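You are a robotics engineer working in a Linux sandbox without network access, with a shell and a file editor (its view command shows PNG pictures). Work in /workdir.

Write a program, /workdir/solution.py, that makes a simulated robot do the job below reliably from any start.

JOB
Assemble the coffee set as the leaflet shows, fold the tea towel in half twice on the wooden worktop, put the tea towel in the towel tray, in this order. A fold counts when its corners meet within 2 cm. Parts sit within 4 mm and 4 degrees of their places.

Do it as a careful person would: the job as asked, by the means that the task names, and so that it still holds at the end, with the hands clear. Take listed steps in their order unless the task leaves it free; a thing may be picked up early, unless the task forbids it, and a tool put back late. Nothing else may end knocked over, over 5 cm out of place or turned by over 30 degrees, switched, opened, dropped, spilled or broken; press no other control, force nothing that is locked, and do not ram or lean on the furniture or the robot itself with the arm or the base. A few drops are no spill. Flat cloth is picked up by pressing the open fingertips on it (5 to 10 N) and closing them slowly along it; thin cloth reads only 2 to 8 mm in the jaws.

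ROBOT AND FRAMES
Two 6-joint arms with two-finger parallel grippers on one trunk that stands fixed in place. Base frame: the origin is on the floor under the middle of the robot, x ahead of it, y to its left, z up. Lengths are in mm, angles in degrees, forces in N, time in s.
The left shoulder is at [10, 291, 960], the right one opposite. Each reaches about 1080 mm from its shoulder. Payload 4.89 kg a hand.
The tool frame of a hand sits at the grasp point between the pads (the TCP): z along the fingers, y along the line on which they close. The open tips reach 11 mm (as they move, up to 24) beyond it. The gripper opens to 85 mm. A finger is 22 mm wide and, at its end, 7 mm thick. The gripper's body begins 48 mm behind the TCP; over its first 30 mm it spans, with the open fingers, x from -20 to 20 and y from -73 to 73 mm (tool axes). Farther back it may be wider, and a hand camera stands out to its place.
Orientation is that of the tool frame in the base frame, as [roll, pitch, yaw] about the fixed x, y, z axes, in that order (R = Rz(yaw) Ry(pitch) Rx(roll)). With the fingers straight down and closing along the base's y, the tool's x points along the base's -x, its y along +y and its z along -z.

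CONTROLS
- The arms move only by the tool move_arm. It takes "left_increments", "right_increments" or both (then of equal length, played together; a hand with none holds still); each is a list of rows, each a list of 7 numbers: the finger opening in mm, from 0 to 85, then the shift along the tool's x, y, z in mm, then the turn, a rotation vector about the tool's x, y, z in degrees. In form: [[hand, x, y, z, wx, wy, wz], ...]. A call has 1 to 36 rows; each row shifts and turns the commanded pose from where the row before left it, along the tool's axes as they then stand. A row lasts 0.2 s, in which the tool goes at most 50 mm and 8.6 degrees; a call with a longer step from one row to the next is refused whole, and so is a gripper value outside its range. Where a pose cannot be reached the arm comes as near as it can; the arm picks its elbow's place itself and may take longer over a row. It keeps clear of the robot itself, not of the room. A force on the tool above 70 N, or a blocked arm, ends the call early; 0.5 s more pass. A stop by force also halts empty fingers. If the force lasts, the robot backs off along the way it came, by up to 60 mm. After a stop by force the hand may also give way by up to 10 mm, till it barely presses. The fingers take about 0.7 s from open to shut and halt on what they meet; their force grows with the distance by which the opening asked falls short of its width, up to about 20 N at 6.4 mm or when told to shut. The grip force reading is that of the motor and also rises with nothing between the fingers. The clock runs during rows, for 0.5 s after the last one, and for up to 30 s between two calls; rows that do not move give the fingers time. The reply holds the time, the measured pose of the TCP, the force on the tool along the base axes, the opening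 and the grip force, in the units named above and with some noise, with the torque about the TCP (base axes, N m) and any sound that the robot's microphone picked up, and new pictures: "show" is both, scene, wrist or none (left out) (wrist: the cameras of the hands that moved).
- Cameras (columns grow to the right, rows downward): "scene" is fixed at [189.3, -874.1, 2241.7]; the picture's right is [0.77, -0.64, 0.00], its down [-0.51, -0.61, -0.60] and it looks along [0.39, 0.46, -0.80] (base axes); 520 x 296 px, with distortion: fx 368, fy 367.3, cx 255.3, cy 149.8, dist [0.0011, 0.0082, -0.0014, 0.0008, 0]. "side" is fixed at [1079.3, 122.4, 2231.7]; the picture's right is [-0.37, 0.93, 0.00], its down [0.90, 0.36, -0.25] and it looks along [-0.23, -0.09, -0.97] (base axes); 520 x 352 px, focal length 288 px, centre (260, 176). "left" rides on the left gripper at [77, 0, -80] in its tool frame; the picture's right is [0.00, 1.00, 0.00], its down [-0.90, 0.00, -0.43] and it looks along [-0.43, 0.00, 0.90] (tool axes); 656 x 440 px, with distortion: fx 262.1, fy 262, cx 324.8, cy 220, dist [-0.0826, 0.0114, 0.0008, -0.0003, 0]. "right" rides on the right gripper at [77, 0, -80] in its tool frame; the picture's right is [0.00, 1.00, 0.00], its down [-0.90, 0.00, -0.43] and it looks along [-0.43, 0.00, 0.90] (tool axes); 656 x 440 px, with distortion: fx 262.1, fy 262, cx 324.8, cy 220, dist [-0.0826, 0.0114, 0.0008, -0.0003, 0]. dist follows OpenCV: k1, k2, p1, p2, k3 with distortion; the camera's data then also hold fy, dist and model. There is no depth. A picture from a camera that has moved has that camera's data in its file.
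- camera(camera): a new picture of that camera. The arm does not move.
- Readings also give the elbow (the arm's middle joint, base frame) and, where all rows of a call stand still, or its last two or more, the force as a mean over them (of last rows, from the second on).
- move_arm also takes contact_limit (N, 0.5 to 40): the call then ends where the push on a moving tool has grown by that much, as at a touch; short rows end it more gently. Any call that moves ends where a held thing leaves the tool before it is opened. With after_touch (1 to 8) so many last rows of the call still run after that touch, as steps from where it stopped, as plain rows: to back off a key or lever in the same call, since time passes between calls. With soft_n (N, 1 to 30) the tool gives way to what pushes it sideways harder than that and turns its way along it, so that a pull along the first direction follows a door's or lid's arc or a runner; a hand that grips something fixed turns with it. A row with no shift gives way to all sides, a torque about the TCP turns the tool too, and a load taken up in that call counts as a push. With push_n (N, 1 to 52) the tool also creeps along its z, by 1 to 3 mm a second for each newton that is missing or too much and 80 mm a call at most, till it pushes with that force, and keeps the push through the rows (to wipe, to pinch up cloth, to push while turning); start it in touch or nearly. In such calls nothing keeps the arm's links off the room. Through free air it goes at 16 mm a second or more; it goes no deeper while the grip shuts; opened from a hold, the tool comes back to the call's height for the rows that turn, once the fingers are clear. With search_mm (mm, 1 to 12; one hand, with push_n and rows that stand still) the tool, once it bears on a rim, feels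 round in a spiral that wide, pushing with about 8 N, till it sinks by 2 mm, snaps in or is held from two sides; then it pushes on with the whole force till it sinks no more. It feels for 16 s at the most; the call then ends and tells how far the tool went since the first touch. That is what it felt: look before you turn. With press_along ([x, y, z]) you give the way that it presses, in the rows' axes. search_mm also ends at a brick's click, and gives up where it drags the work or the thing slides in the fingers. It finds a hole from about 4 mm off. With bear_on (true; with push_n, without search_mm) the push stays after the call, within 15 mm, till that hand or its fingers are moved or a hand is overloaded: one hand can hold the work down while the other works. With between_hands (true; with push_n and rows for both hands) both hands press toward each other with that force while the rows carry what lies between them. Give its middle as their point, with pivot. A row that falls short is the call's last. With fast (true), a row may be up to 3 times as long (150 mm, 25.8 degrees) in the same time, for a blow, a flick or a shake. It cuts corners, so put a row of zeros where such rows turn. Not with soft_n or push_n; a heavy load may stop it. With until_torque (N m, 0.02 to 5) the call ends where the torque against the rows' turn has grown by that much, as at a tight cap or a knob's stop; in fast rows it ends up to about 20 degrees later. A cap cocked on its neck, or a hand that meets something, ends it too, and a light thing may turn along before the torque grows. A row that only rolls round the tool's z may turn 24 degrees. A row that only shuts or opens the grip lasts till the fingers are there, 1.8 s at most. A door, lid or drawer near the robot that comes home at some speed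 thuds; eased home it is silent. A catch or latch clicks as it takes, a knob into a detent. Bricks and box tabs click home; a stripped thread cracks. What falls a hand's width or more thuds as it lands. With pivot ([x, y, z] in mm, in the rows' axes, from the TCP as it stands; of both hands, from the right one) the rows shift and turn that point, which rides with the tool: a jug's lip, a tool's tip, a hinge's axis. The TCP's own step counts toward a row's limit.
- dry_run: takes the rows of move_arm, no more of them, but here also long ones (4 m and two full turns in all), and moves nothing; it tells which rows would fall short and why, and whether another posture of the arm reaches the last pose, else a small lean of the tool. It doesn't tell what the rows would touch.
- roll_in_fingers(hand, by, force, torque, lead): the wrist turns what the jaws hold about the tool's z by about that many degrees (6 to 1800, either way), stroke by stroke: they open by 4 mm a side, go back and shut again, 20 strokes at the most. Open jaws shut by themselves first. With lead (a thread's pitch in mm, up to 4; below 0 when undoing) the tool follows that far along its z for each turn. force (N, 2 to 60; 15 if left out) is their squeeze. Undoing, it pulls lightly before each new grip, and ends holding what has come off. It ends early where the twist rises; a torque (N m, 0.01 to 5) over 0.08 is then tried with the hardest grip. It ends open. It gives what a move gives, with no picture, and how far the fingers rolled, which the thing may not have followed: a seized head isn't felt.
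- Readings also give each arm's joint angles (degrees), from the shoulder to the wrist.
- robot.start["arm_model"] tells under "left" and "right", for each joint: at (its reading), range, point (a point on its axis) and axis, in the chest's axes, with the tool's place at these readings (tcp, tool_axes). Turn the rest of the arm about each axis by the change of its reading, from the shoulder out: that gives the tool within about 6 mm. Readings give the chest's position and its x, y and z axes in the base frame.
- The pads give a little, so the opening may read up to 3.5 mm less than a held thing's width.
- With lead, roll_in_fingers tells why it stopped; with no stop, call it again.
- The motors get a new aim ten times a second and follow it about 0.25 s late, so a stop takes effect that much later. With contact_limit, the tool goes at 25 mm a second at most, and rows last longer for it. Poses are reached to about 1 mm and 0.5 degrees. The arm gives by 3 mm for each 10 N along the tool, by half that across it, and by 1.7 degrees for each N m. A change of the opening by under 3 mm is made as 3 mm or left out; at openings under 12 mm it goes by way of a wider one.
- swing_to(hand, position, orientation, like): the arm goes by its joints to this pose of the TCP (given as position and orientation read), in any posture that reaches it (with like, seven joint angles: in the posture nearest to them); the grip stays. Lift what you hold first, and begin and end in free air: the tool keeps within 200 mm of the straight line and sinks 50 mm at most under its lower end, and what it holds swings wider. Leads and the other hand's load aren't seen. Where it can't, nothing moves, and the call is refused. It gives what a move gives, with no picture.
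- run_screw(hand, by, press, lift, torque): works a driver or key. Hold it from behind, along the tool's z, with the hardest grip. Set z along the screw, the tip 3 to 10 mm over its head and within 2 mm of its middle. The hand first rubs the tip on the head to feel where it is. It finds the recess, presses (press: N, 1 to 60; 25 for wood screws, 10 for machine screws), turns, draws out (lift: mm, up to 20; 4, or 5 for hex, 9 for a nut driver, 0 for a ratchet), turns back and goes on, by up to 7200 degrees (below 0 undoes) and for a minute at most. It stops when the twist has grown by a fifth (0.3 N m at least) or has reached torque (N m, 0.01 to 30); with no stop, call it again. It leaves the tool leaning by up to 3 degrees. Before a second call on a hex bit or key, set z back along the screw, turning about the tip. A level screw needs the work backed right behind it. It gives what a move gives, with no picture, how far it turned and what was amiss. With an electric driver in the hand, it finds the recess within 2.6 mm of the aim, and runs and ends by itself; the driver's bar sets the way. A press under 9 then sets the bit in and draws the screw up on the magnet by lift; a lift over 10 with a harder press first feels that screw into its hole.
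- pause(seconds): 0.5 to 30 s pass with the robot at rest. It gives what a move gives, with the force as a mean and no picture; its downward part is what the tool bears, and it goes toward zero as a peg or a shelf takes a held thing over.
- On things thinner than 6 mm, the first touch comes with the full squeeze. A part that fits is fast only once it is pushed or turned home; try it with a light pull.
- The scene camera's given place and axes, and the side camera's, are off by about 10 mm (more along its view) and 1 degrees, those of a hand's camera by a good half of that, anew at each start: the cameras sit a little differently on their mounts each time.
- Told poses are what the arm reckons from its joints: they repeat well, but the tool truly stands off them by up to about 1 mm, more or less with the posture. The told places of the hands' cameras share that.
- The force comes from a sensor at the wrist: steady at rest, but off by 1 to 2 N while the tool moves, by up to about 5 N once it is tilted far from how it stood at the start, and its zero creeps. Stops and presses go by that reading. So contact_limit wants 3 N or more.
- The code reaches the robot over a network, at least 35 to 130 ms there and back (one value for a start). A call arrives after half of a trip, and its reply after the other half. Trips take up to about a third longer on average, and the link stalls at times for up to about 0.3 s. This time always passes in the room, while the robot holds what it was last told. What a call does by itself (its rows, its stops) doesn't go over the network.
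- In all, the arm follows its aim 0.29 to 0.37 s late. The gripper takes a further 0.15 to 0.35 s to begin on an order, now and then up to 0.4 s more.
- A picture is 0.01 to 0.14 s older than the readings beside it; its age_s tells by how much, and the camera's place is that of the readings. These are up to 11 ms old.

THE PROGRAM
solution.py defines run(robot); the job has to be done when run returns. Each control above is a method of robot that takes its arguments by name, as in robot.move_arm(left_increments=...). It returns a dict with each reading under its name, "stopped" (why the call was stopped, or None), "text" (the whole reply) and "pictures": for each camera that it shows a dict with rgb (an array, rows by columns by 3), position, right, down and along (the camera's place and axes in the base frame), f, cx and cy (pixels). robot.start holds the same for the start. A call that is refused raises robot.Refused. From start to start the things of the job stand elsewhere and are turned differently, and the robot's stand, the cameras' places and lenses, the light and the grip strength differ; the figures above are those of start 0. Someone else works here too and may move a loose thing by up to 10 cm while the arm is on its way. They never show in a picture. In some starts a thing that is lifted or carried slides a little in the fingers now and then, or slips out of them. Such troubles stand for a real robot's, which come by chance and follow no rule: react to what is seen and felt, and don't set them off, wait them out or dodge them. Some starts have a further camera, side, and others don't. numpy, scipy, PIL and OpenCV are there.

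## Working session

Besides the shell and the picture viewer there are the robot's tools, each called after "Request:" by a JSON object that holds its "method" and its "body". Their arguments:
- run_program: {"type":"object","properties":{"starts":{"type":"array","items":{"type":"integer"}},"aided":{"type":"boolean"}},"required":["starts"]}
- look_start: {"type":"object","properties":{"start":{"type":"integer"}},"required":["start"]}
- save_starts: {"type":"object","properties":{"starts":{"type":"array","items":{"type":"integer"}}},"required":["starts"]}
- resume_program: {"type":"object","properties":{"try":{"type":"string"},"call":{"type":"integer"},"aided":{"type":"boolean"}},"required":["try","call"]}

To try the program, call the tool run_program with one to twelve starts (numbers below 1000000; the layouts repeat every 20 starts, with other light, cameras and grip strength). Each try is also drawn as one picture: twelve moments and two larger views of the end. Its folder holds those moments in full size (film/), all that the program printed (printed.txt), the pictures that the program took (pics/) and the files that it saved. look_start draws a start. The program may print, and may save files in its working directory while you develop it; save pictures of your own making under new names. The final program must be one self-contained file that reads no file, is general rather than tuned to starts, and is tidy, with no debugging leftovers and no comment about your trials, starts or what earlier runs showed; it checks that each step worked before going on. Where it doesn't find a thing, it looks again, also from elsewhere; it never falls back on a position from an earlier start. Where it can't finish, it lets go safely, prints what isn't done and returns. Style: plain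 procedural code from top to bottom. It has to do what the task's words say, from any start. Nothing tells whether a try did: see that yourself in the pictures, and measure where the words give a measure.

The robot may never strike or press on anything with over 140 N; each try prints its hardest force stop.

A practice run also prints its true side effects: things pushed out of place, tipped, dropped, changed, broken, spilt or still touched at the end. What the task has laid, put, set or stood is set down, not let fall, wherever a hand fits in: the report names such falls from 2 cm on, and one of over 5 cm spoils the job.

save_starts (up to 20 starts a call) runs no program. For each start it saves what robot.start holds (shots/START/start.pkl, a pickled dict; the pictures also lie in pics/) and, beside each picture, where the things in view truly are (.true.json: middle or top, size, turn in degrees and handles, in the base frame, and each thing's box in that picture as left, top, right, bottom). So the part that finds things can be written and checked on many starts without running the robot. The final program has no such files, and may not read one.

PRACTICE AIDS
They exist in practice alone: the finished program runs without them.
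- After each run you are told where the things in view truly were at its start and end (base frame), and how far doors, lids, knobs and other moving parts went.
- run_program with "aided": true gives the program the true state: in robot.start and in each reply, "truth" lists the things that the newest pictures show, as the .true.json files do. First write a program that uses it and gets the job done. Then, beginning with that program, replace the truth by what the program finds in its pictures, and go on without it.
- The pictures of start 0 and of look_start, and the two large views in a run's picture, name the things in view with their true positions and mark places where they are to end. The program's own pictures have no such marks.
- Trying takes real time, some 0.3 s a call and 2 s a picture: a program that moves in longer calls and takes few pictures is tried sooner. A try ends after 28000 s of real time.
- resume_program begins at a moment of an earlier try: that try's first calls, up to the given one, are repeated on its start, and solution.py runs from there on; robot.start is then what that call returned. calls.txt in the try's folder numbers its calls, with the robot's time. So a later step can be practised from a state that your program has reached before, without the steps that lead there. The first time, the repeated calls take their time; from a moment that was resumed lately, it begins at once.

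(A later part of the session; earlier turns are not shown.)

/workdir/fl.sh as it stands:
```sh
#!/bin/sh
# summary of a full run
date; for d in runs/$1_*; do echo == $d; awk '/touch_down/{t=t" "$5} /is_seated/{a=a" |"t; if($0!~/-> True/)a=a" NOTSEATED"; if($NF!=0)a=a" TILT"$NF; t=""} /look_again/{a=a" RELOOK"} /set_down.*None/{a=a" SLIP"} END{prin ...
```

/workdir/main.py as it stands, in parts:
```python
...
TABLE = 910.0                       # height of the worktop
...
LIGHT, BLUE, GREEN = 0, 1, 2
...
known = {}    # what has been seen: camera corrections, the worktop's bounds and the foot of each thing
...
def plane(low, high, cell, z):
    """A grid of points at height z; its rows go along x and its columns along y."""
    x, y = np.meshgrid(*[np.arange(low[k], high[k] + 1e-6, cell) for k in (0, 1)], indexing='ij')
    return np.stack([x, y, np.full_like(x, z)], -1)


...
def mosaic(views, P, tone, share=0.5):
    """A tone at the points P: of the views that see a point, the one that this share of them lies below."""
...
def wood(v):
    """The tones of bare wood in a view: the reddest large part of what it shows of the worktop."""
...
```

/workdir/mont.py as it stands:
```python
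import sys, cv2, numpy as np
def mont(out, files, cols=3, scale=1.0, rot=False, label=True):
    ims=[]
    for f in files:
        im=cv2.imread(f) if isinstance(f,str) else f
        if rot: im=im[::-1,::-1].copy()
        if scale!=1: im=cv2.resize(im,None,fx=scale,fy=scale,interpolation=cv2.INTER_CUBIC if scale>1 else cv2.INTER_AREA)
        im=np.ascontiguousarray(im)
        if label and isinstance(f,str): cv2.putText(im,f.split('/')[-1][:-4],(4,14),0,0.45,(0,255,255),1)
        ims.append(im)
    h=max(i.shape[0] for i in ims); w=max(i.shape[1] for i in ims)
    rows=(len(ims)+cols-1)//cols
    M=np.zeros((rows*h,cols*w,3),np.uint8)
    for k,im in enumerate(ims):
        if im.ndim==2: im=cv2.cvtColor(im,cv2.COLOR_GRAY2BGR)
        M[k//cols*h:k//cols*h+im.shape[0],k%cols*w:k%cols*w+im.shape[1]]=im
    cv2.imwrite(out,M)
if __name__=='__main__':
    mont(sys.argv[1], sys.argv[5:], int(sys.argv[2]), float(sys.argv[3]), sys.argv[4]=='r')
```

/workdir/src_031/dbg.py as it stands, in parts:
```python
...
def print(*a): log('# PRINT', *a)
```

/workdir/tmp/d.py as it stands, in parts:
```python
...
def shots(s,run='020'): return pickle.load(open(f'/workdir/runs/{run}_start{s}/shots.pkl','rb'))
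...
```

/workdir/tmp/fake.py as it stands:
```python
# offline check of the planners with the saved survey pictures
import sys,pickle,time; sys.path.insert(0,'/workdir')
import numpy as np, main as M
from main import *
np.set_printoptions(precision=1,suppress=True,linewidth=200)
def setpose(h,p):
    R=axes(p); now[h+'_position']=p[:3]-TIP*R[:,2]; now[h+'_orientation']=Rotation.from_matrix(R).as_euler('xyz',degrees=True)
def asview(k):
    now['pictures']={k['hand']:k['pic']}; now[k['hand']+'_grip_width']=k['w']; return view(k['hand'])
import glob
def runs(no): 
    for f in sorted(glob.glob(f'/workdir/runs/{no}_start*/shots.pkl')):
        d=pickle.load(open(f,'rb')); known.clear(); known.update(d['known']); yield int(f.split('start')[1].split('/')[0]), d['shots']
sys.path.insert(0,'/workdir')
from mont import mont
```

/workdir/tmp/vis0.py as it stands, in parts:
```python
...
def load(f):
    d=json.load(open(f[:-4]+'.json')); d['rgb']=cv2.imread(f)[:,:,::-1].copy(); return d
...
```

Request:
{"method": "run_program", "body": {"starts": [750,752,744,749,761,763,765,768,771,773,777,779], "aided": true}}

```text
start 750: the program ran to its end; ended at 289 s after 115 calls; force stops 0; side effects: none; picture: runs/039_start750/film.png
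truly, at the start (base frame, mm): serving board middle [695.0, -313.0, 916.0], turned -161.0 degrees; tasting glass middle [918.0, -99.0, 945.0], turned 82.0 degrees; filter saucer middle [846.0, -463.0, 919.0], turned 39.0 degrees; filter chamber middle [758.0, -105.0, 936.0], turned 95.0 degrees; filter press middle [634.0, -61.0, 930.0], turned -71.0 degrees; filter lid middle [658.0, -443.0, 923.0], turned 42.0 degrees; milk pot middle [921.0, -305.0, 932.0], turned 145.0 degrees; tea towel middle [870.0, 151.0, 911.0], its own corners [[712.0, -54.0, 911.0], [1013.0, -57.0, 911.0], [1022.0, 346.0, 911.0], [721.0, 348.0, 911.0]], 100% lying open; wooden worktop top [890.0, 41.0, 910.0], turned -90.0 degrees; towel tray top [801.0, 493.0, 914.0], turned -91.0 degrees
truly, at the end (base frame, mm): serving board middle [695.0, -313.0, 916.0], turned -161.0 degrees; tasting glass middle [727.0, -300.0, 953.0], turned 81.0 degrees; filter saucer middle [727.0, -301.0, 991.0], turned 39.0 degrees; filter chamber middle [727.0, -302.0, 1015.0], turned 92.0 degrees; filter press middle [726.0, -301.0, 1013.0], turned -71.0 degrees; filter lid middle [728.0, -302.0, 1049.0], turned 41.0 degrees; milk pot middle [652.0, -328.0, 940.0], turned 144.0 degrees; tea towel middle [777.0, 499.0, 918.0], its own corners [[700.0, 410.0, 915.0], [697.0, 416.0, 923.0], [702.0, 395.0, 915.0], [707.0, 400.0, 925.0]], 27% lying open; wooden worktop top [890.0, 41.0, 910.0], turned -90.0 degrees; towel tray top [801.0, 493.0, 914.0], turned -91.0 degrees; towel tray middle [801.0, 493.0, 925.0], turned -91.0 degrees
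truly, parts that move: top sink unit drawer slides from 0 (shut) to 475 (open) mm: 0 at the start, 0 to 0 on the way, 0 at the end; second sink unit drawer slides from 0 (shut) to 475 (open) mm: 0 at the start, 0 to 0 on the way, 0 at the end; third sink unit drawer slides from 0 (shut) to 475 (open) mm: 0 at the start, 0 to 0 on the way, 0 at the end

start 752: the program ran to its end; ended at 315 s after 132 calls; force stops 0; side effects: none; picture: runs/039_start752/film.png
truly, at the start (base frame, mm): serving board middle [812.0, -280.0, 916.0], turned 22.0 degrees; tasting glass middle [778.0, -41.0, 945.0], turned 89.0 degrees; filter saucer middle [865.0, -449.0, 919.0], turned -113.0 degrees; filter chamber middle [740.0, -156.0, 936.0], turned -129.0 degrees; filter press middle [654.0, -181.0, 930.0], turned 64.0 degrees; filter lid middle [668.0, -410.0, 923.0], turned -143.0 degrees; milk pot middle [867.0, -163.0, 932.0], turned -107.0 degrees; tea towel middle [870.0, 201.0, 911.0], its own corners [[712.0, -4.0, 911.0], [1013.0, -7.0, 911.0], [1022.0, 396.0, 911.0], [721.0, 398.0, 911.0]], 100% lying open; wooden worktop top [890.0, 91.0, 910.0], turned -90.0 degrees; towel tray top [817.0, 559.0, 914.0], turned -90.0 degrees
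truly, at the end (base frame, mm): serving board middle [812.0, -280.0, 916.0], turned 22.0 degrees; tasting glass middle [781.0, -290.0, 953.0], turned 89.0 degrees; filter saucer middle [780.0, -291.0, 991.0], turned -111.0 degrees; filter chamber middle [781.0, -291.0, 1015.0], turned -131.0 degrees; filter press middle [780.0, -291.0, 1013.0], turned 68.0 degrees; filter lid middle [781.0, -291.0, 1049.0], turned -143.0 degrees; milk pot middle [855.0, -262.0, 940.0], turned 122.0 degrees; tea towel middle [785.0, 556.0, 918.0], its own corners [[714.0, 455.0, 915.0], [715.0, 457.0, 926.0], [715.0, 457.0, 927.0], [722.0, 465.0, 927.0]], 26% lying open; wooden worktop top [890.0, 91.0, 910.0], turned -90.0 degrees; towel tray top [817.0, 559.0, 914.0], turned -90.0 degrees
truly, parts that move: top sink unit drawer slides from 0 (shut) to 475 (open) mm: 0 at the start, 0 to 0 on the way, 0 at the end; second sink unit drawer slides from 0 (shut) to 475 (open) mm: 0 at the start, 0 to 0 on the way, 0 at the end; third sink unit drawer slides from 0 (shut) to 475 (open) mm: 0 at the start, 0 to 0 on the way, 0 at the end; tap lever turns from 0 (shut) to 40 (open) degrees: 0 at the start, 0 to 0 on the way, 0 at the end; tap spout turns from 0 (shut) to 60 (open) degrees: 0 at the start, 0 to 0 on the way, 0 at the end

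start 744: the program ran to its end; ended at 296 s after 120 calls; force stops 0; side effects: none; picture: runs/039_start744/film.png
truly, at the start (base frame, mm): serving board middle [862.0, -352.0, 916.0], turned 1.0 degrees; tasting glass middle [890.0, -250.0, 945.0], turned -90.0 degrees; filter saucer middle [842.0, -479.0, 919.0], turned -65.0 degrees; filter chamber middle [887.0, -138.0, 936.0], turned -100.0 degrees; filter press middle [650.0, -429.0, 930.0], turned -34.0 degrees; filter lid middle [696.0, -191.0, 924.0], turned 53.0 degrees; milk pot middle [673.0, -327.0, 932.0], turned -60.0 degrees; tea towel middle [870.0, 101.0, 911.0], its own corners [[712.0, -104.0, 911.0], [1013.0, -107.0, 911.0], [1022.0, 296.0, 911.0], [721.0, 298.0, 911.0]], 100% lying open; wooden worktop top [890.0, -9.0, 910.0], turned -90.0 degrees; towel tray top [819.0, 444.0, 914.0], turned -91.0 degrees
truly, at the end (base frame, mm): serving board middle [862.0, -352.0, 916.0], turned 1.0 degrees; tasting glass middle [830.0, -352.0, 953.0], turned -90.0 degrees; filter saucer middle [829.0, -352.0, 991.0], turned -60.0 degrees; filter chamber middle [829.0, -352.0, 1015.0], turned -100.0 degrees; filter press middle [828.0, -353.0, 1013.0], turned -35.0 degrees; filter lid middle [828.0, -351.0, 1049.0], turned 53.0 degrees; milk pot middle [908.0, -351.0, 940.0], turned 142.0 degrees; tea towel middle [802.0, 446.0, 918.0], its own corners [[740.0, 355.0, 915.0], [735.0, 361.0, 919.0], [730.0, 332.0, 915.0], [727.0, 342.0, 921.0]], 29% lying open; wooden worktop top [890.0, -9.0, 910.0], turned -90.0 degrees; towel tray top [819.0, 444.0, 914.0], turned -91.0 degrees; towel tray middle [819.0, 444.0, 925.0], turned -91.0 degrees
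truly, parts that move: top sink unit drawer slides from 0 (shut) to 475 (open) mm: 0 at the start, 0 to 0 on the way, 0 at the end; second sink unit drawer slides from 0 (shut) to 475 (open) mm: 0 at the start, 0 to 0 on the way, 0 at the end; third sink unit drawer slides from 0 (shut) to 475 (open) mm: 0 at the start, 0 to 0 on the way, 0 at the end; tap lever turns from 0 (shut) to 40 (open) degrees: 0 at the start, 0 to 0 on the way, 0 at the end; tap spout turns from 0 (shut) to 60 (open) degrees: 0 at the start, 0 to 0 on the way, 0 at the end

start 749: the program ran to its end; ended at 293 s after 115 calls; force stops 0; side effects: none; picture: runs/039_start749/film.png
truly, at the start (base frame, mm): serving board middle [855.0, -398.0, 916.0], turned 175.0 degrees; tasting glass middle [760.0, -509.0, 945.0], turned -176.0 degrees; filter saucer middle [895.0, -539.0, 919.0], turned -87.0 degrees; filter chamber middle [901.0, -257.0, 936.0], turned 9.0 degrees; filter press middle [717.0, -391.0, 930.0], turned 162.0 degrees; filter lid middle [714.0, -83.0, 923.0], turned -3.0 degrees; milk pot middle [715.0, -301.0, 932.0], turned 67.0 degrees; tea towel middle [920.0, 101.0, 911.0], its own corners [[762.0, -104.0, 911.0], [1063.0, -107.0, 911.0], [1072.0, 296.0, 911.0], [771.0, 298.0, 911.0]], 100% lying open; wooden worktop top [940.0, -9.0, 910.0], turned -90.0 degrees; towel tray top [811.0, 447.0, 914.0], turned -91.0 degrees
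truly, at the end (base frame, mm): serving board middle [855.0, -398.0, 916.0], turned 175.0 degrees; tasting glass middle [890.0, -400.0, 953.0], turned -175.0 degrees; filter saucer middle [889.0, -400.0, 991.0], turned -87.0 degrees; filter chamber middle [889.0, -400.0, 1015.0], turned 9.0 degrees; filter press middle [889.0, -400.0, 1013.0], turned 163.0 degrees; filter lid middle [889.0, -400.0, 1049.0], turned -3.0 degrees; milk pot middle [810.0, -394.0, 940.0], turned 68.0 degrees; tea towel middle [780.0, 440.0, 918.0], its own corners [[714.0, 335.0, 915.0], [716.0, 340.0, 927.0], [708.0, 340.0, 925.0], [708.0, 354.0, 932.0]], 27% lying open; wooden worktop top [940.0, -9.0, 910.0], turned -90.0 degrees; towel tray top [811.0, 447.0, 914.0], turned -91.0 degrees; towel tray middle [811.0, 447.0, 925.0], turned -91.0 degrees
truly, parts that move: top sink unit drawer slides from 0 (shut) to 475 (open) mm: 0 at the start, 0 to 0 on the way, 0 at the end; second sink unit drawer slides from 0 (shut) to 475 (open) mm: 0 at the start, 0 to 0 on the way, 0 at the end

start 761: the program ran to its end; ended at 286 s after 115 calls; force stops 0; side effects: none; picture: runs/039_start761/film.png
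truly, at the start (base frame, mm): serving board middle [823.0, -336.0, 916.0], turned -90.0 degrees; tasting glass middle [685.0, -167.0, 945.0], turned 176.0 degrees; filter saucer middle [814.0, -481.0, 919.0], turned 101.0 degrees; filter chamber middle [874.0, -136.0, 936.0], turned -98.0 degrees; filter press middle [677.0, -425.0, 931.0], turned 18.0 degrees; filter lid middle [600.0, -231.0, 923.0], turned 169.0 degrees; milk pot middle [695.0, -351.0, 932.0], turned -22.0 degrees; tea towel middle [806.0, 114.0, 911.0], its own corners [[650.0, -93.0, 911.0], [952.0, -92.0, 911.0], [955.0, 311.0, 911.0], [654.0, 310.0, 911.0]], 100% lying open; wooden worktop top [890.0, 41.0, 910.0], turned -90.0 degrees; towel tray top [769.0, 494.0, 914.0], turned -91.0 degrees
truly, at the end (base frame, mm): serving board middle [823.0, -336.0, 916.0], turned -90.0 degrees; tasting glass middle [824.0, -302.0, 953.0], turned 177.0 degrees; filter saucer middle [824.0, -302.0, 991.0], turned 61.0 degrees; filter chamber middle [824.0, -301.0, 1015.0], turned -98.0 degrees; filter press middle [825.0, -300.0, 1013.0], turned 17.0 degrees; filter lid middle [823.0, -302.0, 1049.0], turned 169.0 degrees; milk pot middle [823.0, -382.0, 940.0], turned 53.0 degrees; tea towel middle [743.0, 494.0, 919.0], its own corners [[665.0, 401.0, 915.0], [666.0, 405.0, 925.0], [661.0, 407.0, 926.0], [666.0, 407.0, 928.0]], 26% lying open; wooden worktop top [890.0, 41.0, 910.0], turned -90.0 degrees; towel tray top [769.0, 494.0, 914.0], turned -91.0 degrees; towel tray middle [769.0, 494.0, 925.0], turned -91.0 degrees
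truly, parts that move: top sink unit drawer slides from 0 (shut) to 475 (open) mm: 0 at the start, 0 to 0 on the way, 0 at the end; second sink unit drawer slides from 0 (shut) to 475 (open) mm: 0 at the start, 0 to 0 on the way, 0 at the end; third sink unit drawer slides from 0 (shut) to 475 (open) mm: 0 at the start, 0 to 0 on the way, 0 at the end

start 763: the program ran to its end; ended at 313 s after 119 calls; force stops 0; side effects: none; picture: runs/039_start763/film.png
truly, at the start (base frame, mm): serving board middle [835.0, -463.0, 916.0], turned 2.0 degrees; tasting glass middle [868.0, -94.0, 945.0], turned 155.0 degrees; filter saucer middle [651.0, -368.0, 919.0], turned 98.0 degrees; filter chamber middle [810.0, -204.0, 936.0], turned -73.0 degrees; filter press middle [876.0, -298.0, 930.0], turned 118.0 degrees; filter lid middle [718.0, -151.0, 923.0], turned 35.0 degrees; milk pot middle [781.0, -290.0, 932.0], turned 107.0 degrees; tea towel middle [870.0, 151.0, 911.0], its own corners [[712.0, -54.0, 911.0], [1013.0, -57.0, 911.0], [1022.0, 346.0, 911.0], [721.0, 348.0, 911.0]], 100% lying open; wooden worktop top [890.0, 41.0, 910.0], turned -90.0 degrees; towel tray top [860.0, 504.0, 914.0], turned -86.0 degrees
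truly, at the end (base frame, mm): serving board middle [835.0, -463.0, 916.0], turned 2.0 degrees; tasting glass middle [802.0, -465.0, 953.0], turned 135.0 degrees; filter saucer middle [802.0, -464.0, 991.0], turned 97.0 degrees; filter chamber middle [802.0, -465.0, 1015.0], turned -73.0 degrees; filter press middle [801.0, -464.0, 1013.0], turned 118.0 degrees; filter lid middle [801.0, -464.0, 1049.0], turned 35.0 degrees; milk pot middle [883.0, -461.0, 940.0], turned -54.0 degrees; tea towel middle [831.0, 507.0, 919.0], its own corners [[778.0, 401.0, 915.0], [775.0, 409.0, 920.0], [771.0, 392.0, 915.0], [771.0, 403.0, 926.0]], 28% lying open; wooden worktop top [890.0, 41.0, 910.0], turned -90.0 degrees; towel tray top [860.0, 504.0, 914.0], turned -86.0 degrees
truly, parts that move: top sink unit drawer slides from 0 (shut) to 475 (open) mm: 0 at the start, 0 to 0 on the way, 0 at the end; second sink unit drawer slides from 0 (shut) to 475 (open) mm: 0 at the start, 0 to 0 on the way, 0 at the end; third sink unit drawer slides from 0 (shut) to 475 (open) mm: 0 at the start, 0 to 0 on the way, 0 at the end; tap lever turns from 0 (shut) to 40 (open) degrees: 0 at the start, 0 to 0 on the way, 0 at the end; tap spout turns from 0 (shut) to 60 (open) degrees: 0 at the start, 0 to 0 on the way, 0 at the end

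start 765: the program ran to its end; ended at 308 s after 122 calls; force stops 0; side effects: none; picture: runs/039_start765/film.png
truly, at the start (base frame, mm): serving board middle [729.0, -168.0, 916.0], turned 91.0 degrees; tasting glass middle [831.0, -256.0, 945.0], turned -168.0 degrees; filter saucer middle [742.0, -406.0, 919.0], turned 61.0 degrees; filter chamber middle [880.0, -356.0, 936.0], turned 9.0 degrees; filter press middle [879.0, -472.0, 930.0], turned 14.0 degrees; filter lid middle [631.0, -369.0, 923.0], turned -136.0 degrees; milk pot middle [641.0, -143.0, 932.0], turned 74.0 degrees; tea towel middle [870.0, 151.0, 911.0], its own corners [[712.0, -54.0, 911.0], [1013.0, -57.0, 911.0], [1022.0, 346.0, 911.0], [721.0, 348.0, 911.0]], 100% lying open; wooden worktop top [890.0, 41.0, 910.0], turned -90.0 degrees; towel tray top [758.0, 507.0, 914.0], turned -96.0 degrees
truly, at the end (base frame, mm): serving board middle [729.0, -168.0, 916.0], turned 91.0 degrees; tasting glass middle [729.0, -199.0, 953.0], turned -168.0 degrees; filter saucer middle [729.0, -200.0, 991.0], turned 61.0 degrees; filter chamber middle [729.0, -201.0, 1015.0], turned 9.0 degrees; filter press middle [729.0, -202.0, 1013.0], turned 15.0 degrees; filter lid middle [729.0, -202.0, 1049.0], turned -135.0 degrees; milk pot middle [728.0, -121.0, 940.0], turned 4.0 degrees; tea towel middle [746.0, 511.0, 919.0], its own corners [[667.0, 420.0, 915.0], [665.0, 431.0, 921.0], [659.0, 420.0, 917.0], [665.0, 420.0, 925.0]], 27% lying open; wooden worktop top [890.0, 41.0, 910.0], turned -90.0 degrees; towel tray top [758.0, 507.0, 914.0], turned -96.0 degrees; towel tray middle [758.0, 507.0, 925.0], turned -96.0 degrees
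truly, parts that move: top sink unit drawer slides from 0 (shut) to 475 (open) mm: 0 at the start, 0 to 0 on the way, 0 at the end; second sink unit drawer slides from 0 (shut) to 475 (open) mm: 0 at the start, 0 to 0 on the way, 0 at the end

start 768: the program ran to its end; ended at 330 s after 129 calls; force stops 0; side effects: none; picture: runs/039_start768/film.png
truly, at the start (base frame, mm): serving board middle [720.0, -336.0, 916.0], turned -104.0 degrees; tasting glass middle [823.0, -106.0, 945.0], turned -80.0 degrees; filter saucer middle [891.0, -313.0, 919.0], turned 146.0 degrees; filter chamber middle [715.0, -121.0, 936.0], turned -63.0 degrees; filter press middle [844.0, -462.0, 930.0], turned 3.0 degrees; filter lid middle [711.0, -478.0, 924.0], turned -116.0 degrees; milk pot middle [610.0, -330.0, 932.0], turned 122.0 degrees; tea towel middle [866.0, 135.0, 911.0], its own corners [[708.0, -71.0, 911.0], [1009.0, -71.0, 915.0], [1017.0, 331.0, 911.0], [716.0, 332.0, 911.0]], 100% lying open; wooden worktop top [890.0, 41.0, 910.0], turned -90.0 degrees; towel tray top [751.0, 505.0, 914.0], turned -90.0 degrees
truly, at the end (base frame, mm): serving board middle [720.0, -337.0, 916.0], turned -104.0 degrees; tasting glass middle [728.0, -304.0, 953.0], turned -79.0 degrees; filter saucer middle [728.0, -303.0, 991.0], turned 147.0 degrees; filter chamber middle [728.0, -302.0, 1015.0], turned -62.0 degrees; filter press middle [729.0, -303.0, 1013.0], turned 4.0 degrees; filter lid middle [728.0, -302.0, 1049.0], turned -116.0 degrees; milk pot middle [710.0, -382.0, 940.0], turned -178.0 degrees; tea towel middle [721.0, 502.0, 919.0], its own corners [[655.0, 399.0, 915.0], [658.0, 401.0, 926.0], [655.0, 401.0, 928.0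], [659.0, 407.0, 931.0]], 26% lying open; wooden worktop top [890.0, 41.0, 910.0], turned -90.0 degrees; towel tray top [751.0, 505.0, 914.0], turned -90.0 degrees; towel tray middle [751.0, 505.0, 925.0], turned -90.0 degrees
truly, parts that move: top sink unit drawer slides from 0 (shut) to 475 (open) mm: 0 at the start, 0 to 0 on the way, 0 at the end; second sink unit drawer slides from 0 (shut) to 475 (open) mm: 0 at the start, 0 to 0 on the way, 0 at the end; third sink unit drawer slides from 0 (shut) to 475 (open) mm: 0 at the start, 0 to 0 on the way, 0 at the end

start 771: the program ran to its end; ended at 295 s after 116 calls; force stops 0; side effects: none; picture: runs/039_start771/film.png
truly, at the start (base frame, mm): serving board middle [774.0, -339.0, 916.0], turned 169.0 degrees; tasting glass middle [921.0, -200.0, 945.0], turned 66.0 degrees; filter saucer middle [703.0, -496.0, 919.0], turned -11.0 degrees; filter chamber middle [835.0, -170.0, 936.0], turned -16.0 degrees; filter press middle [745.0, -215.0, 931.0], turned 178.0 degrees; filter lid middle [911.0, -497.0, 923.0], turned -114.0 degrees; milk pot middle [920.0, -386.0, 932.0], turned 10.0 degrees; tea towel middle [920.0, 101.0, 911.0], its own corners [[762.0, -104.0, 911.0], [1063.0, -107.0, 911.0], [1072.0, 296.0, 911.0], [771.0, 298.0, 911.0]], 100% lying open; wooden worktop top [940.0, -9.0, 910.0], turned -90.0 degrees; towel tray top [885.0, 462.0, 914.0], turned -90.0 degrees
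truly, at the end (base frame, mm): serving board middle [774.0, -339.0, 916.0], turned 169.0 degrees; tasting glass middle [806.0, -345.0, 953.0], turned 61.0 degrees; filter saucer middle [806.0, -345.0, 991.0], turned -10.0 degrees; filter chamber middle [806.0, -345.0, 1015.0], turned -16.0 degrees; filter press middle [806.0, -345.0, 1013.0], turned 178.0 degrees; filter lid middle [806.0, -345.0, 1049.0], turned -114.0 degrees; milk pot middle [729.0, -330.0, 940.0], turned -20.0 degrees; tea towel middle [859.0, 464.0, 919.0], its own corners [[799.0, 361.0, 915.0], [795.0, 369.0, 924.0], [795.0, 351.0, 922.0], [801.0, 364.0, 928.0]], 27% lying open; wooden worktop top [940.0, -9.0, 910.0], turned -90.0 degrees; towel tray top [885.0, 462.0, 914.0], turned -90.0 degrees
truly, parts that move: top sink unit drawer slides from 0 (shut) to 475 (open) mm: 0 at the start, 0 to 0 on the way, 0 at the end; second sink unit drawer slides from 0 (shut) to 475 (open) mm: 0 at the start, 0 to 0 on the way, 0 at the end; tap lever turns from 0 (shut) to 40 (open) degrees: 0 at the start, 0 to 0 on the way, 0 at the end; tap spout turns from 0 (shut) to 60 (open) degrees: 0 at the start, 0 to 0 on the way, 0 at the end

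start 773: the program ran to its end; ended at 327 s after 132 calls; force stops 0; side effects: none; picture: runs/039_start773/film.png
truly, at the start (base frame, mm): serving board middle [799.0, -251.0, 916.0], turned -87.0 degrees; tasting glass middle [903.0, -361.0, 945.0], turned 119.0 degrees; filter saucer middle [790.0, -469.0, 919.0], turned 114.0 degrees; filter chamber middle [778.0, -105.0, 936.0], turned 106.0 degrees; filter press middle [686.0, -384.0, 931.0], turned -167.0 degrees; filter lid middle [679.0, -490.0, 924.0], turned -160.0 degrees; milk pot middle [647.0, -221.0, 932.0], turned 127.0 degrees; tea towel middle [870.0, 151.0, 911.0], its own corners [[712.0, -54.0, 911.0], [1013.0, -57.0, 911.0], [1022.0, 346.0, 911.0], [721.0, 348.0, 911.0]], 100% lying open; wooden worktop top [890.0, 41.0, 910.0], turned -90.0 degrees; towel tray top [814.0, 500.0, 914.0], turned -87.0 degrees
truly, at the end (base frame, mm): serving board middle [799.0, -251.0, 916.0], turned -87.0 degrees; tasting glass middle [797.0, -218.0, 953.0], turned 120.0 degrees; filter saucer middle [797.0, -217.0, 991.0], turned 113.0 degrees; filter chamber middle [797.0, -218.0, 1015.0], turned 147.0 degrees; filter press middle [796.0, -219.0, 1013.0], turned -165.0 degrees; filter lid middle [796.0, -217.0, 1049.0], turned -157.0 degrees; milk pot middle [800.0, -297.0, 940.0], turned -162.0 degrees; tea towel middle [795.0, 499.0, 919.0], its own corners [[736.0, 397.0, 915.0], [731.0, 404.0, 923.0], [738.0, 387.0, 916.0], [736.0, 395.0, 924.0]], 27% lying open; wooden worktop top [890.0, 41.0, 910.0], turned -90.0 degrees; towel tray top [814.0, 500.0, 914.0], turned -87.0 degrees; towel tray middle [814.0, 500.0, 925.0], turned -87.0 degrees
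truly, parts that move: second sink unit drawer slides from 0 (shut) to 475 (open) mm: 0 at the start, 0 to 0 on the way, 0 at the end; top sink unit drawer slides from 0 (shut) to 475 (open) mm: 0 at the start, 0 to 0 on the way, 0 at the end; third sink unit drawer slides from 0 (shut) to 475 (open) mm: 0 at the start, 0 to 0 on the way, 0 at the end; tap lever turns from 0 (shut) to 40 (open) degrees: 0 at the start, 0 to 0 on the way, 0 at the end

start 777: the program ran to its end; ended at 319 s after 131 calls; force stops 0; side effects: none; picture: runs/039_start777/film.png
truly, at the start (base frame, mm): serving board middle [713.0, -225.0, 916.0], turned 112.0 degrees; tasting glass middle [886.0, -93.0, 945.0], turned -61.0 degrees; filter saucer middle [901.0, -411.0, 919.0], turned 68.0 degrees; filter chamber middle [842.0, -212.0, 936.0], turned -152.0 degrees; filter press middle [685.0, -405.0, 931.0], turned 130.0 degrees; filter lid middle [778.0, -366.0, 923.0], turned -103.0 degrees; milk pot middle [779.0, -64.0, 932.0], turned -175.0 degrees; tea towel middle [874.0, 191.0, 911.0], its own corners [[723.0, -19.0, 911.0], [1024.0, -11.0, 911.0], [1019.0, 391.0, 911.0], [717.0, 384.0, 911.0]], 100% lying open; wooden worktop top [890.0, 91.0, 910.0], turned -90.0 degrees; towel tray top [765.0, 560.0, 914.0], turned -92.0 degrees; towel tray middle [765.0, 560.0, 925.0], turned -92.0 degrees
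truly, at the end (base frame, mm): serving board middle [713.0, -225.0, 916.0], turned 112.0 degrees; tasting glass middle [726.0, -255.0, 953.0], turned -57.0 degrees; filter saucer middle [726.0, -256.0, 991.0], turned 68.0 degrees; filter chamber middle [726.0, -256.0, 1015.0], turned -152.0 degrees; filter press middle [726.0, -256.0, 1013.0], turned 107.0 degrees; filter lid middle [726.0, -256.0, 1049.0], turned -103.0 degrees; milk pot middle [695.0, -181.0, 940.0], turned 135.0 degrees; tea towel middle [733.0, 562.0, 918.0], its own corners [[671.0, 470.0, 915.0], [666.0, 474.0, 919.0], [655.0, 452.0, 915.0], [656.0, 465.0, 923.0]], 29% lying open; wooden worktop top [890.0, 91.0, 910.0], turned -90.0 degrees; towel tray top [765.0, 560.0, 914.0], turned -92.0 degrees; towel tray middle [765.0, 560.0, 925.0], turned -92.0 degrees
truly, parts that move: top sink unit drawer slides from 0 (shut) to 475 (open) mm: 0 at the start, 0 to 0 on the way, 0 at the end; second sink unit drawer slides from 0 (shut) to 475 (open) mm: 0 at the start, 0 to 0 on the way, 0 at the end; third sink unit drawer slides from 0 (shut) to 475 (open) mm: 0 at the start, 0 to 0 on the way, 0 at the end

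start 779: the program ran to its end; ended at 211 s after 83 calls; force stops 0; side effects: none; picture: runs/039_start779/film.png
truly, at the start (base frame, mm): serving board middle [785.0, -225.0, 916.0], turned -90.0 degrees; tasting glass middle [671.0, -168.0, 945.0], turned 29.0 degrees; filter saucer middle [747.0, -374.0, 919.0], turned 93.0 degrees; filter chamber middle [635.0, -273.0, 936.0], turned 112.0 degrees; filter press middle [911.0, -156.0, 930.0], turned 97.0 degrees; filter lid middle [894.0, -321.0, 923.0], turned -162.0 degrees; milk pot middle [837.0, -81.0, 932.0], turned -76.0 degrees; tea towel middle [910.0, 237.0, 911.0], its own corners [[749.0, 34.0, 911.0], [1050.0, 28.0, 911.0], [1064.0, 430.0, 911.0], [763.0, 437.0, 911.0]], 100% lying open; wooden worktop top [890.0, 141.0, 910.0], turned -90.0 degrees; towel tray top [797.0, 598.0, 914.0], turned -93.0 degrees
truly, at the end (base frame, mm): serving board middle [785.0, -225.0, 916.0], turned -90.0 degrees; tasting glass middle [784.0, -191.0, 953.0], turned 29.0 degrees; filter saucer middle [785.0, -190.0, 991.0], turned 71.0 degrees; filter chamber middle [785.0, -190.0, 1015.0], turned 112.0 degrees; filter press middle [785.0, -189.0, 1013.0], turned 127.0 degrees; filter lid middle [785.0, -190.0, 1049.0], turned -161.0 degrees; milk pot middle [784.0, -270.0, 940.0], turned -16.0 degrees; tea towel middle [698.0, 145.0, 909.0], its own corners [[561.0, -64.0, 886.0], [845.0, -57.0, 911.0], [842.0, 345.0, 911.0], [557.0, 338.0, 884.0]], 98% lying open; wooden worktop top [890.0, 141.0, 910.0], turned -90.0 degrees; towel tray top [797.0, 598.0, 914.0], turned -93.0 degrees
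truly, parts that move: top sink unit drawer slides from 0 (shut) to 475 (open) mm: 0 at the start, 0 to 0 on the way, 0 at the end; second sink unit drawer slides from 0 (shut) to 475 (open) mm: 0 at the start, 0 to 0 on the way, 0 at the end
```

```bash
cd /workdir; python3 tmp/tab.py 039; sed -n '/see_towel/,$p' runs/039_start779/log.txt | cut -c1-220; ./fl.sh 039 | grep -E "==|seat|PRINT"; cd tmp; python3 - <<'E'
from fake import *
import pickle
ims=[]
d=pickle.load(open(f'../runs/039_start779/shots.pkl','rb'))
S=[k for k in d['shots'] if k['tag'].startswith('see_towel')]
for k in S[-6:]:
    ims.append(k['pic']['rgb'][...,::-1].copy())
mont('m.png',ims,2)
E
```

```text
039 744 E575 sk+3/+3 f1 c0x-13 c3x-15 c23x-7 w 2.1 2.4 dc0(+6,+6) | ( -8, +3) (-15, -7) (-15,-11) M19 | ( -5, +6) (-10,-23) (-13,-13) M29
039 749 E624 sk+2/+2 f1 c0x-13 c3x-13 c23x-8 w 2.8 2.4 dc0(+4,-3) | ( -5, +2) (-11, +1) ( -7, +3) M11 | ( +2, +5) ( -6, +5) ( -6,+19) M20
039 750 E573 sk+2/+2 f1 c0x-12 c3x-13 c23x-6 w 3.3 2.4 dc0(+1,+7) | ( -5, +4) ( +2,-14) ( +1,-14) M19 | ( -3, +6) ( +2,-15) ( +7,-10) M22
039 752 E575 sk+3/+2 f1 c0x-12 c3x-12 c23x-8 w 3.5 2.6 dc0(-3,-1) | ( -5, +4) (-10,+11) ( +0, +0) M15 | ( +1, +2) ( +1, +2) ( +8,+10) M13
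039 761 E574 sk+1/+1 f1 c0x-13 c3x-14 c23x-4 w 5.2 2.4 dc0(+0,+1) | ( -2, +3) ( -7, +8) ( -1, -5) M14 | ( +1, +4) ( -4, +6) ( +1, +6) M 7
039 763 E574 sk+4/+3 f1 c0x-12 c3x-12 c23x-8 w 2.4 2.4 dc0(+1,+5) | ( -5, +3) ( -9, -7) ( +0, -6) M11 | ( -3, +8) ( -7, -9) ( -7, +2) M17
039 765 E574 sk+0/+1 f1 c0x-13 c3x-13 c23x-6 w 5.2 2.4 dc0(+2,-6) | ( -3, +3) (-12,+10) ( -7, -2) M16 | ( -2,+11) ( -8, +0) ( -2, +0) M13
039 768 E575 sk+2/+2 f1 c0x-12 c3x-15 c23x-2 w 3.1 2.4 dc0(+1,+3) | ( -2, +4) ( -8, +5) ( -1, -1) M 9 | ( +3, +2) ( +0, +2) ( +4, +8) M 9
039 771 E624 sk+3/+3 f1 c0x-13 c3x-10 c23x-11 w 7.6 2.5 dc0(+3,-5) | ( -6, +3) ( -5,-11) ( +3, -8) M14 | ( -4, +8) ( -4,-10) ( +2, +3) M18
039 773 E572 sk+2/+3 f1 c0x-11 c3x-13 c23x-4 w 7.7 2.4 dc0(+0,-1) | ( -1, +5) ( -4,+10) ( -3, -3) M13 | ( -5, +7) ( +2,-10) ( +0, -2) M18
039 777 E575 sk+1/+1 f1 c0x-13 c3x-13 c23x-7 w 3.1 2.3 dc0(+6,+8) | ( -8, +3) (-13,-12) (-13,-13) M18 | ( -5, +4) (-16,-18) (-15, -5) M25
[-4.5  3.4 -8.4 -0.5 -3.9 -5.5 -1.8  5.7 -4.5 -6.4 -1.9  1.6]
[2.2 0.8 4.6 9.4 5.6 5.3 2.9 2.6 5.4 9.5 7.2 8.8]
 186.2 # see_towel -> (749,35) (956,37) (956,437) (763,436) cpu 0.2 TRUE (749,34,1) (1050,28,1) (1064,430,1) (763,437,1)
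 206.4 # PRINT Not done: fold the tea towel, put the tea towel in the tray (the tea towel was not found lying flat).
 211.1 # over
== runs/039_start744
   seat  | -0.30 | 0.10 | 0.00 | 0.00 | -0.30 | 7.20 7.70 4.70
== runs/039_start749
   seat  | -0.20 | 0.10 | -0.31 | -0.31 | 0.29 | -0.00
== runs/039_start750
   seat  | -0.08 | 0.01 | -0.20 | -0.30 | -0.30 | 0.51
== runs/039_start752
   seat  | 0.20 | -0.10 | 6.30 6.10 6.20 6.00 6.20 6.20 6.20 | 0.10 | -0.00 | 5.80 5.80 -0.20
== runs/039_start761
   seat  | -0.30 | 0.20 | -0.10 | -0.30 | -0.20 | 0.00
== runs/039_start763
   seat  | -0.31 | -0.10 | -0.40 | 0.00 | 0.10 | 4.70 4.21 -0.20
== runs/039_start765
   seat  | -0.30 | -0.10 | -0.40 | 5.00 | 0.30 | 3.10 4.21 -0.00
== runs/039_start768
   seat  | -0.90 | 0.20 | -0.40 | -0.40 | 0.00 | 5.10 6.00 4.39 4.90 -0.20
== runs/039_start771
   seat  | 0.29 | 0.00 | -0.60 | -0.20 | -0.10 | -0.10
== runs/039_start773
   seat  | -0.20 | -0.30 | -0.60 | 2.90 RELOOK | -0.10 | 4.90 5.70 0.31
== runs/039_start777
   seat  | 0.02 | -0.30 | -0.40 SLIP RELOOK | -0.10 | -0.10 | 5.10 5.00 0.10
== runs/039_start779
   seat  | -0.20 | 0.10 | -0.10 | -0.11 | -0.00 | -0.20
 206.4 # PRINT Not done: fold the tea towel, put the tea towel in the tray (the tea towel was not found lying flat).
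 206.4 # PRINT Not done: fold the tea towel, put the tea towel in the tray (the tea towel was not found lying flat).
```

View /workdir/tmp/m.png

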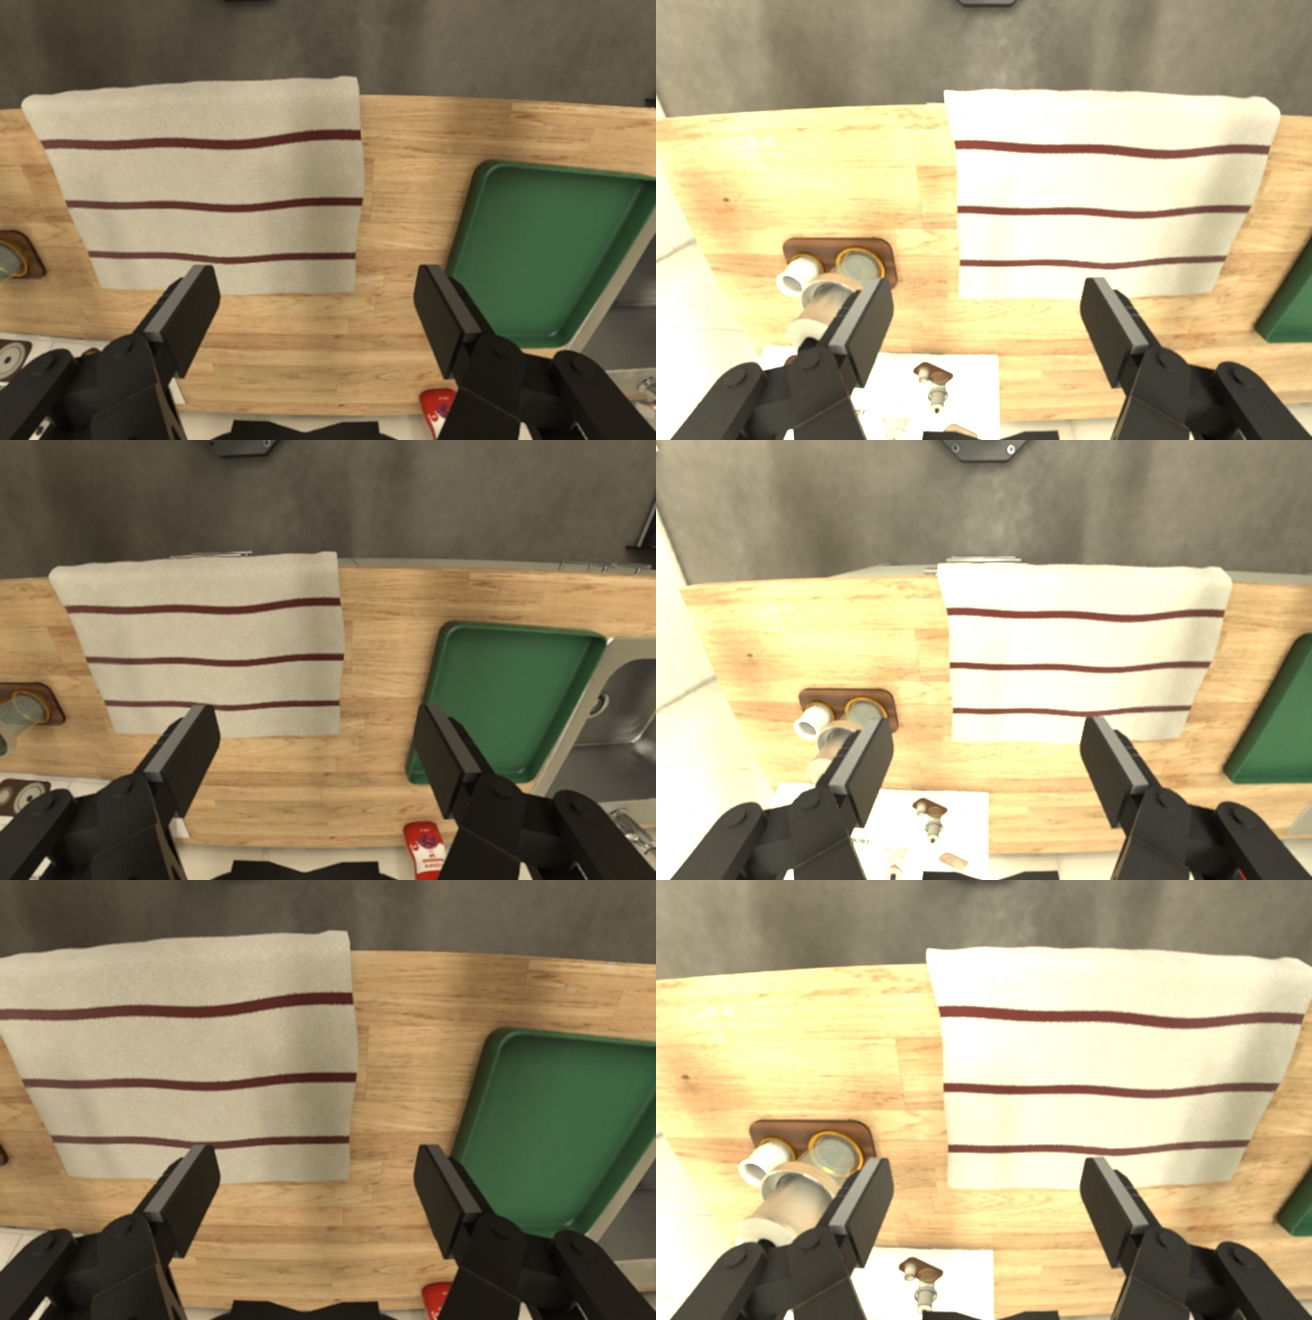

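```bash
cd /workdir; grep -h "# drag" runs/036_*/log.txt runs/037_*/log.txt | cut -c1-170; cd tmp; cat > t21.py <<'E'
from fake import *
import sys
ims=[]
for no,shots in runs('039'):
    if no!=779: continue
    S=[k for k in shots if k['tag'].startswith('see_towel')]
    for i in (2,4):
        V=[asview(k) for k in S[i:i+2]]
        P=plane((known['edge']-45,-190),(known['leaflet']-10,470),1,TABLE+2)
        light, blue, green = (np.nan_to_num(mosaic(V, P, tone, 0)) for tone in (LIGHT, BLUE, GREEN))
        pale = (blue > 0.19) & (green < 0.12) & ((light > -0.15) | (P[..., 0] > known['edge'] + 4))
        f=lambda a: cv2.cvtColor(np.uint8(np.clip(np.nan_to_num(a),0,255)),cv2.COLOR_GRAY2BGR)
        for a in (f(pale*255+(green<-0.09)*120),f(mosaic(V[:1],P,BLUE)*400+60),f(mosaic(V[1:],P,BLUE)*400+60)): ims.append(a[::-1,::-1].copy())
        print([wood(v) for v in V])
mont('m.png',ims,3)
E
python3 t21.py
```

```text
 106.1 # drag 0 [-109, -109, -112, -112, -112, -118] TRUE c0(-11,-118,-4) c1(+9,+1,12) c2(-15,+1,29) c3(-1,-8,28) top 31 MAX 24
 109.4 # drag 0 [-157, -157, -160, -160, -160, -166] TRUE c0(-10,-166,-5) c1(+6,+3,11) c2(-14,+0,26) c3(+0,-9,26) top 33 MAX 20
 105.5 # drag 0 [-111, -111, -111, -111, -111, -118] TRUE c0(-14,-118,-8) c1(+8,-1,10) c2(-7,+1,27) c3(+10,-10,25) top 28 MAX 20
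 103.7 # drag 1 [-110, -110, -110, -110, -110, -111] TRUE c0(-10,-111,-5) c1(+3,+2,9) c2(-11,-8,27) c3(+7,-13,27) top 28 MAX 19
 111.6 # drag 1 [-161, -161, -161, -161, -161, -163] TRUE c0(-13,-163,-11) c1(+3,+0,6) c2(-11,-3,27) c3(+6,-12,26) top 27 MAX 19
 107.4 # drag 1 [-109, -108, -108, -108, -108, -108] TRUE c0(-11,-108,-8) c1(+5,+1,8) c2(-14,-7,27) c3(+3,-16,28) top 28 MAX 21
 106.1 # drag 2 [-110, -110, -112, -112, -112, -112] TRUE c0(-10,-112,-4) c1(+8,+1,12) c2(-13,-7,28) c3(+3,-17,29) top 36 MAX 22
 104.3 # drag 2 [-157, -160, -164, -165, -165, -165] TRUE c0(-9,-165,-11) c1(+5,+1,10) c2(-13,-1,26) c3(+2,-11,26) top 31 MAX 18
 105.8 # drag 2 [-105, -106, -111, -113, -113, -114] TRUE c0(-7,-114,-3) c1(+8,+4,13) c2(-18,-2,27) c3(-3,-12,28) top 31 MAX 27
 105.5 # drag 0 [-109, -110, -114, -114, -114, -124] TRUE c0(-13,-124,-10) c1(+5,+1,7) c2(-11,+8,27) c3(+5,-1,28) top 32 MAX 18
 105.8 # drag 1 [-156, -157, -160, -160, -160, -160] TRUE c0(-9,-160,-6) c1(+6,+3,11) c2(-15,-5,27) c3(-1,-14,27) top 28 MAX 22
 105.2 # drag 2 [-107, -107, -110, -111, -111, -111] TRUE c0(-10,-111,-5) c1(+8,+2,12) c2(-15,-3,27) c3(+0,-12,28) top 31 MAX 24
 104.0 # drag 0 [-108, -106, -108, -108, -108, -110] TRUE c0(-13,-110,-10) c1(+0,+2,5) c2(-5,+5,27) c3(+3,+0,26) top 28 MAX 9
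 106.9 # drag 0 [-159, -158, -156, -156, -156, -158] TRUE c0(-12,-158,-13) c1(-1,+2,3) c2(-10,+3,27) c3(+1,-3,25) top 28 MAX 13
 114.2 # drag 1 [-110, -110, -110, -110, -110, -118] TRUE c0(-13,-118,-6) c1(+4,+2,8) c2(-7,+15,27) c3(+3,+7,25) top 35 MAX 17
 107.2 # drag 1 [-160, -160, -160, -161, -161, -166] TRUE c0(-13,-166,-8) c1(+1,+6,6) c2(+1,+15,25) c3(+0,+6,26) top 27 MAX 15
 106.1 # drag 1 [-107, -106, -106, -106, -106, -111] TRUE c0(-14,-111,-7) c1(+3,+4,7) c2(-3,+10,26) c3(+4,+4,26) top 27 MAX 10
 114.3 # drag 2 [-111, -110, -112, -112, -112, -123] TRUE c0(-15,-123,-17) c1(-5,+6,0) c2(+2,+16,24) c3(+6,+13,24) top 26 MAX 16
 113.4 # drag 2 [-159, -158, -159, -159, -159, -164] TRUE c0(-12,-164,-5) c1(+4,+4,9) c2(-5,+7,25) c3(+1,+3,25) top 26 MAX 9
 106.8 # drag 2 [-109, -109, -109, -109, -109, -116] TRUE c0(-13,-116,-10) c1(+2,+3,6) c2(-7,+9,27) c3(+2,+4,26) top 27 MAX 11
 104.0 # drag 3 [-107, -107, -107, -107, -107, -110] TRUE c0(-6,-110,-3) c1(+3,+3,10) c2(-16,+6,27) c3(-3,-2,26) top 32 MAX 19
 112.2 # drag 3 [-160, -160, -159, -159, -159, -163] TRUE c0(-14,-163,-9) c1(+1,+3,5) c2(-8,+10,26) c3(+2,+3,25) top 27 MAX 13
 106.9 # drag 3 [-111, -110, -107, -108, -108, -111] TRUE c0(-15,-111,-11) c1(-2,+4,2) c2(-4,+6,26) c3(+5,+2,25) top 27 MAX 10
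 106.3 # drag 0 [-113, -112, -113, -113, -113, -120] TRUE c0(-15,-120,-8) c1(+3,+3,6) c2(-4,+13,26) c3(+6,+7,24) top 26 MAX 14
[array([ 4.9, -0.6,  0.1], dtype=float32), array([ 5.3, -0.6,  0.1], dtype=float32)]
[array([ 4.9, -0.6,  0.1], dtype=float32), array([ 5.3, -0.6,  0.1], dtype=float32)]
```

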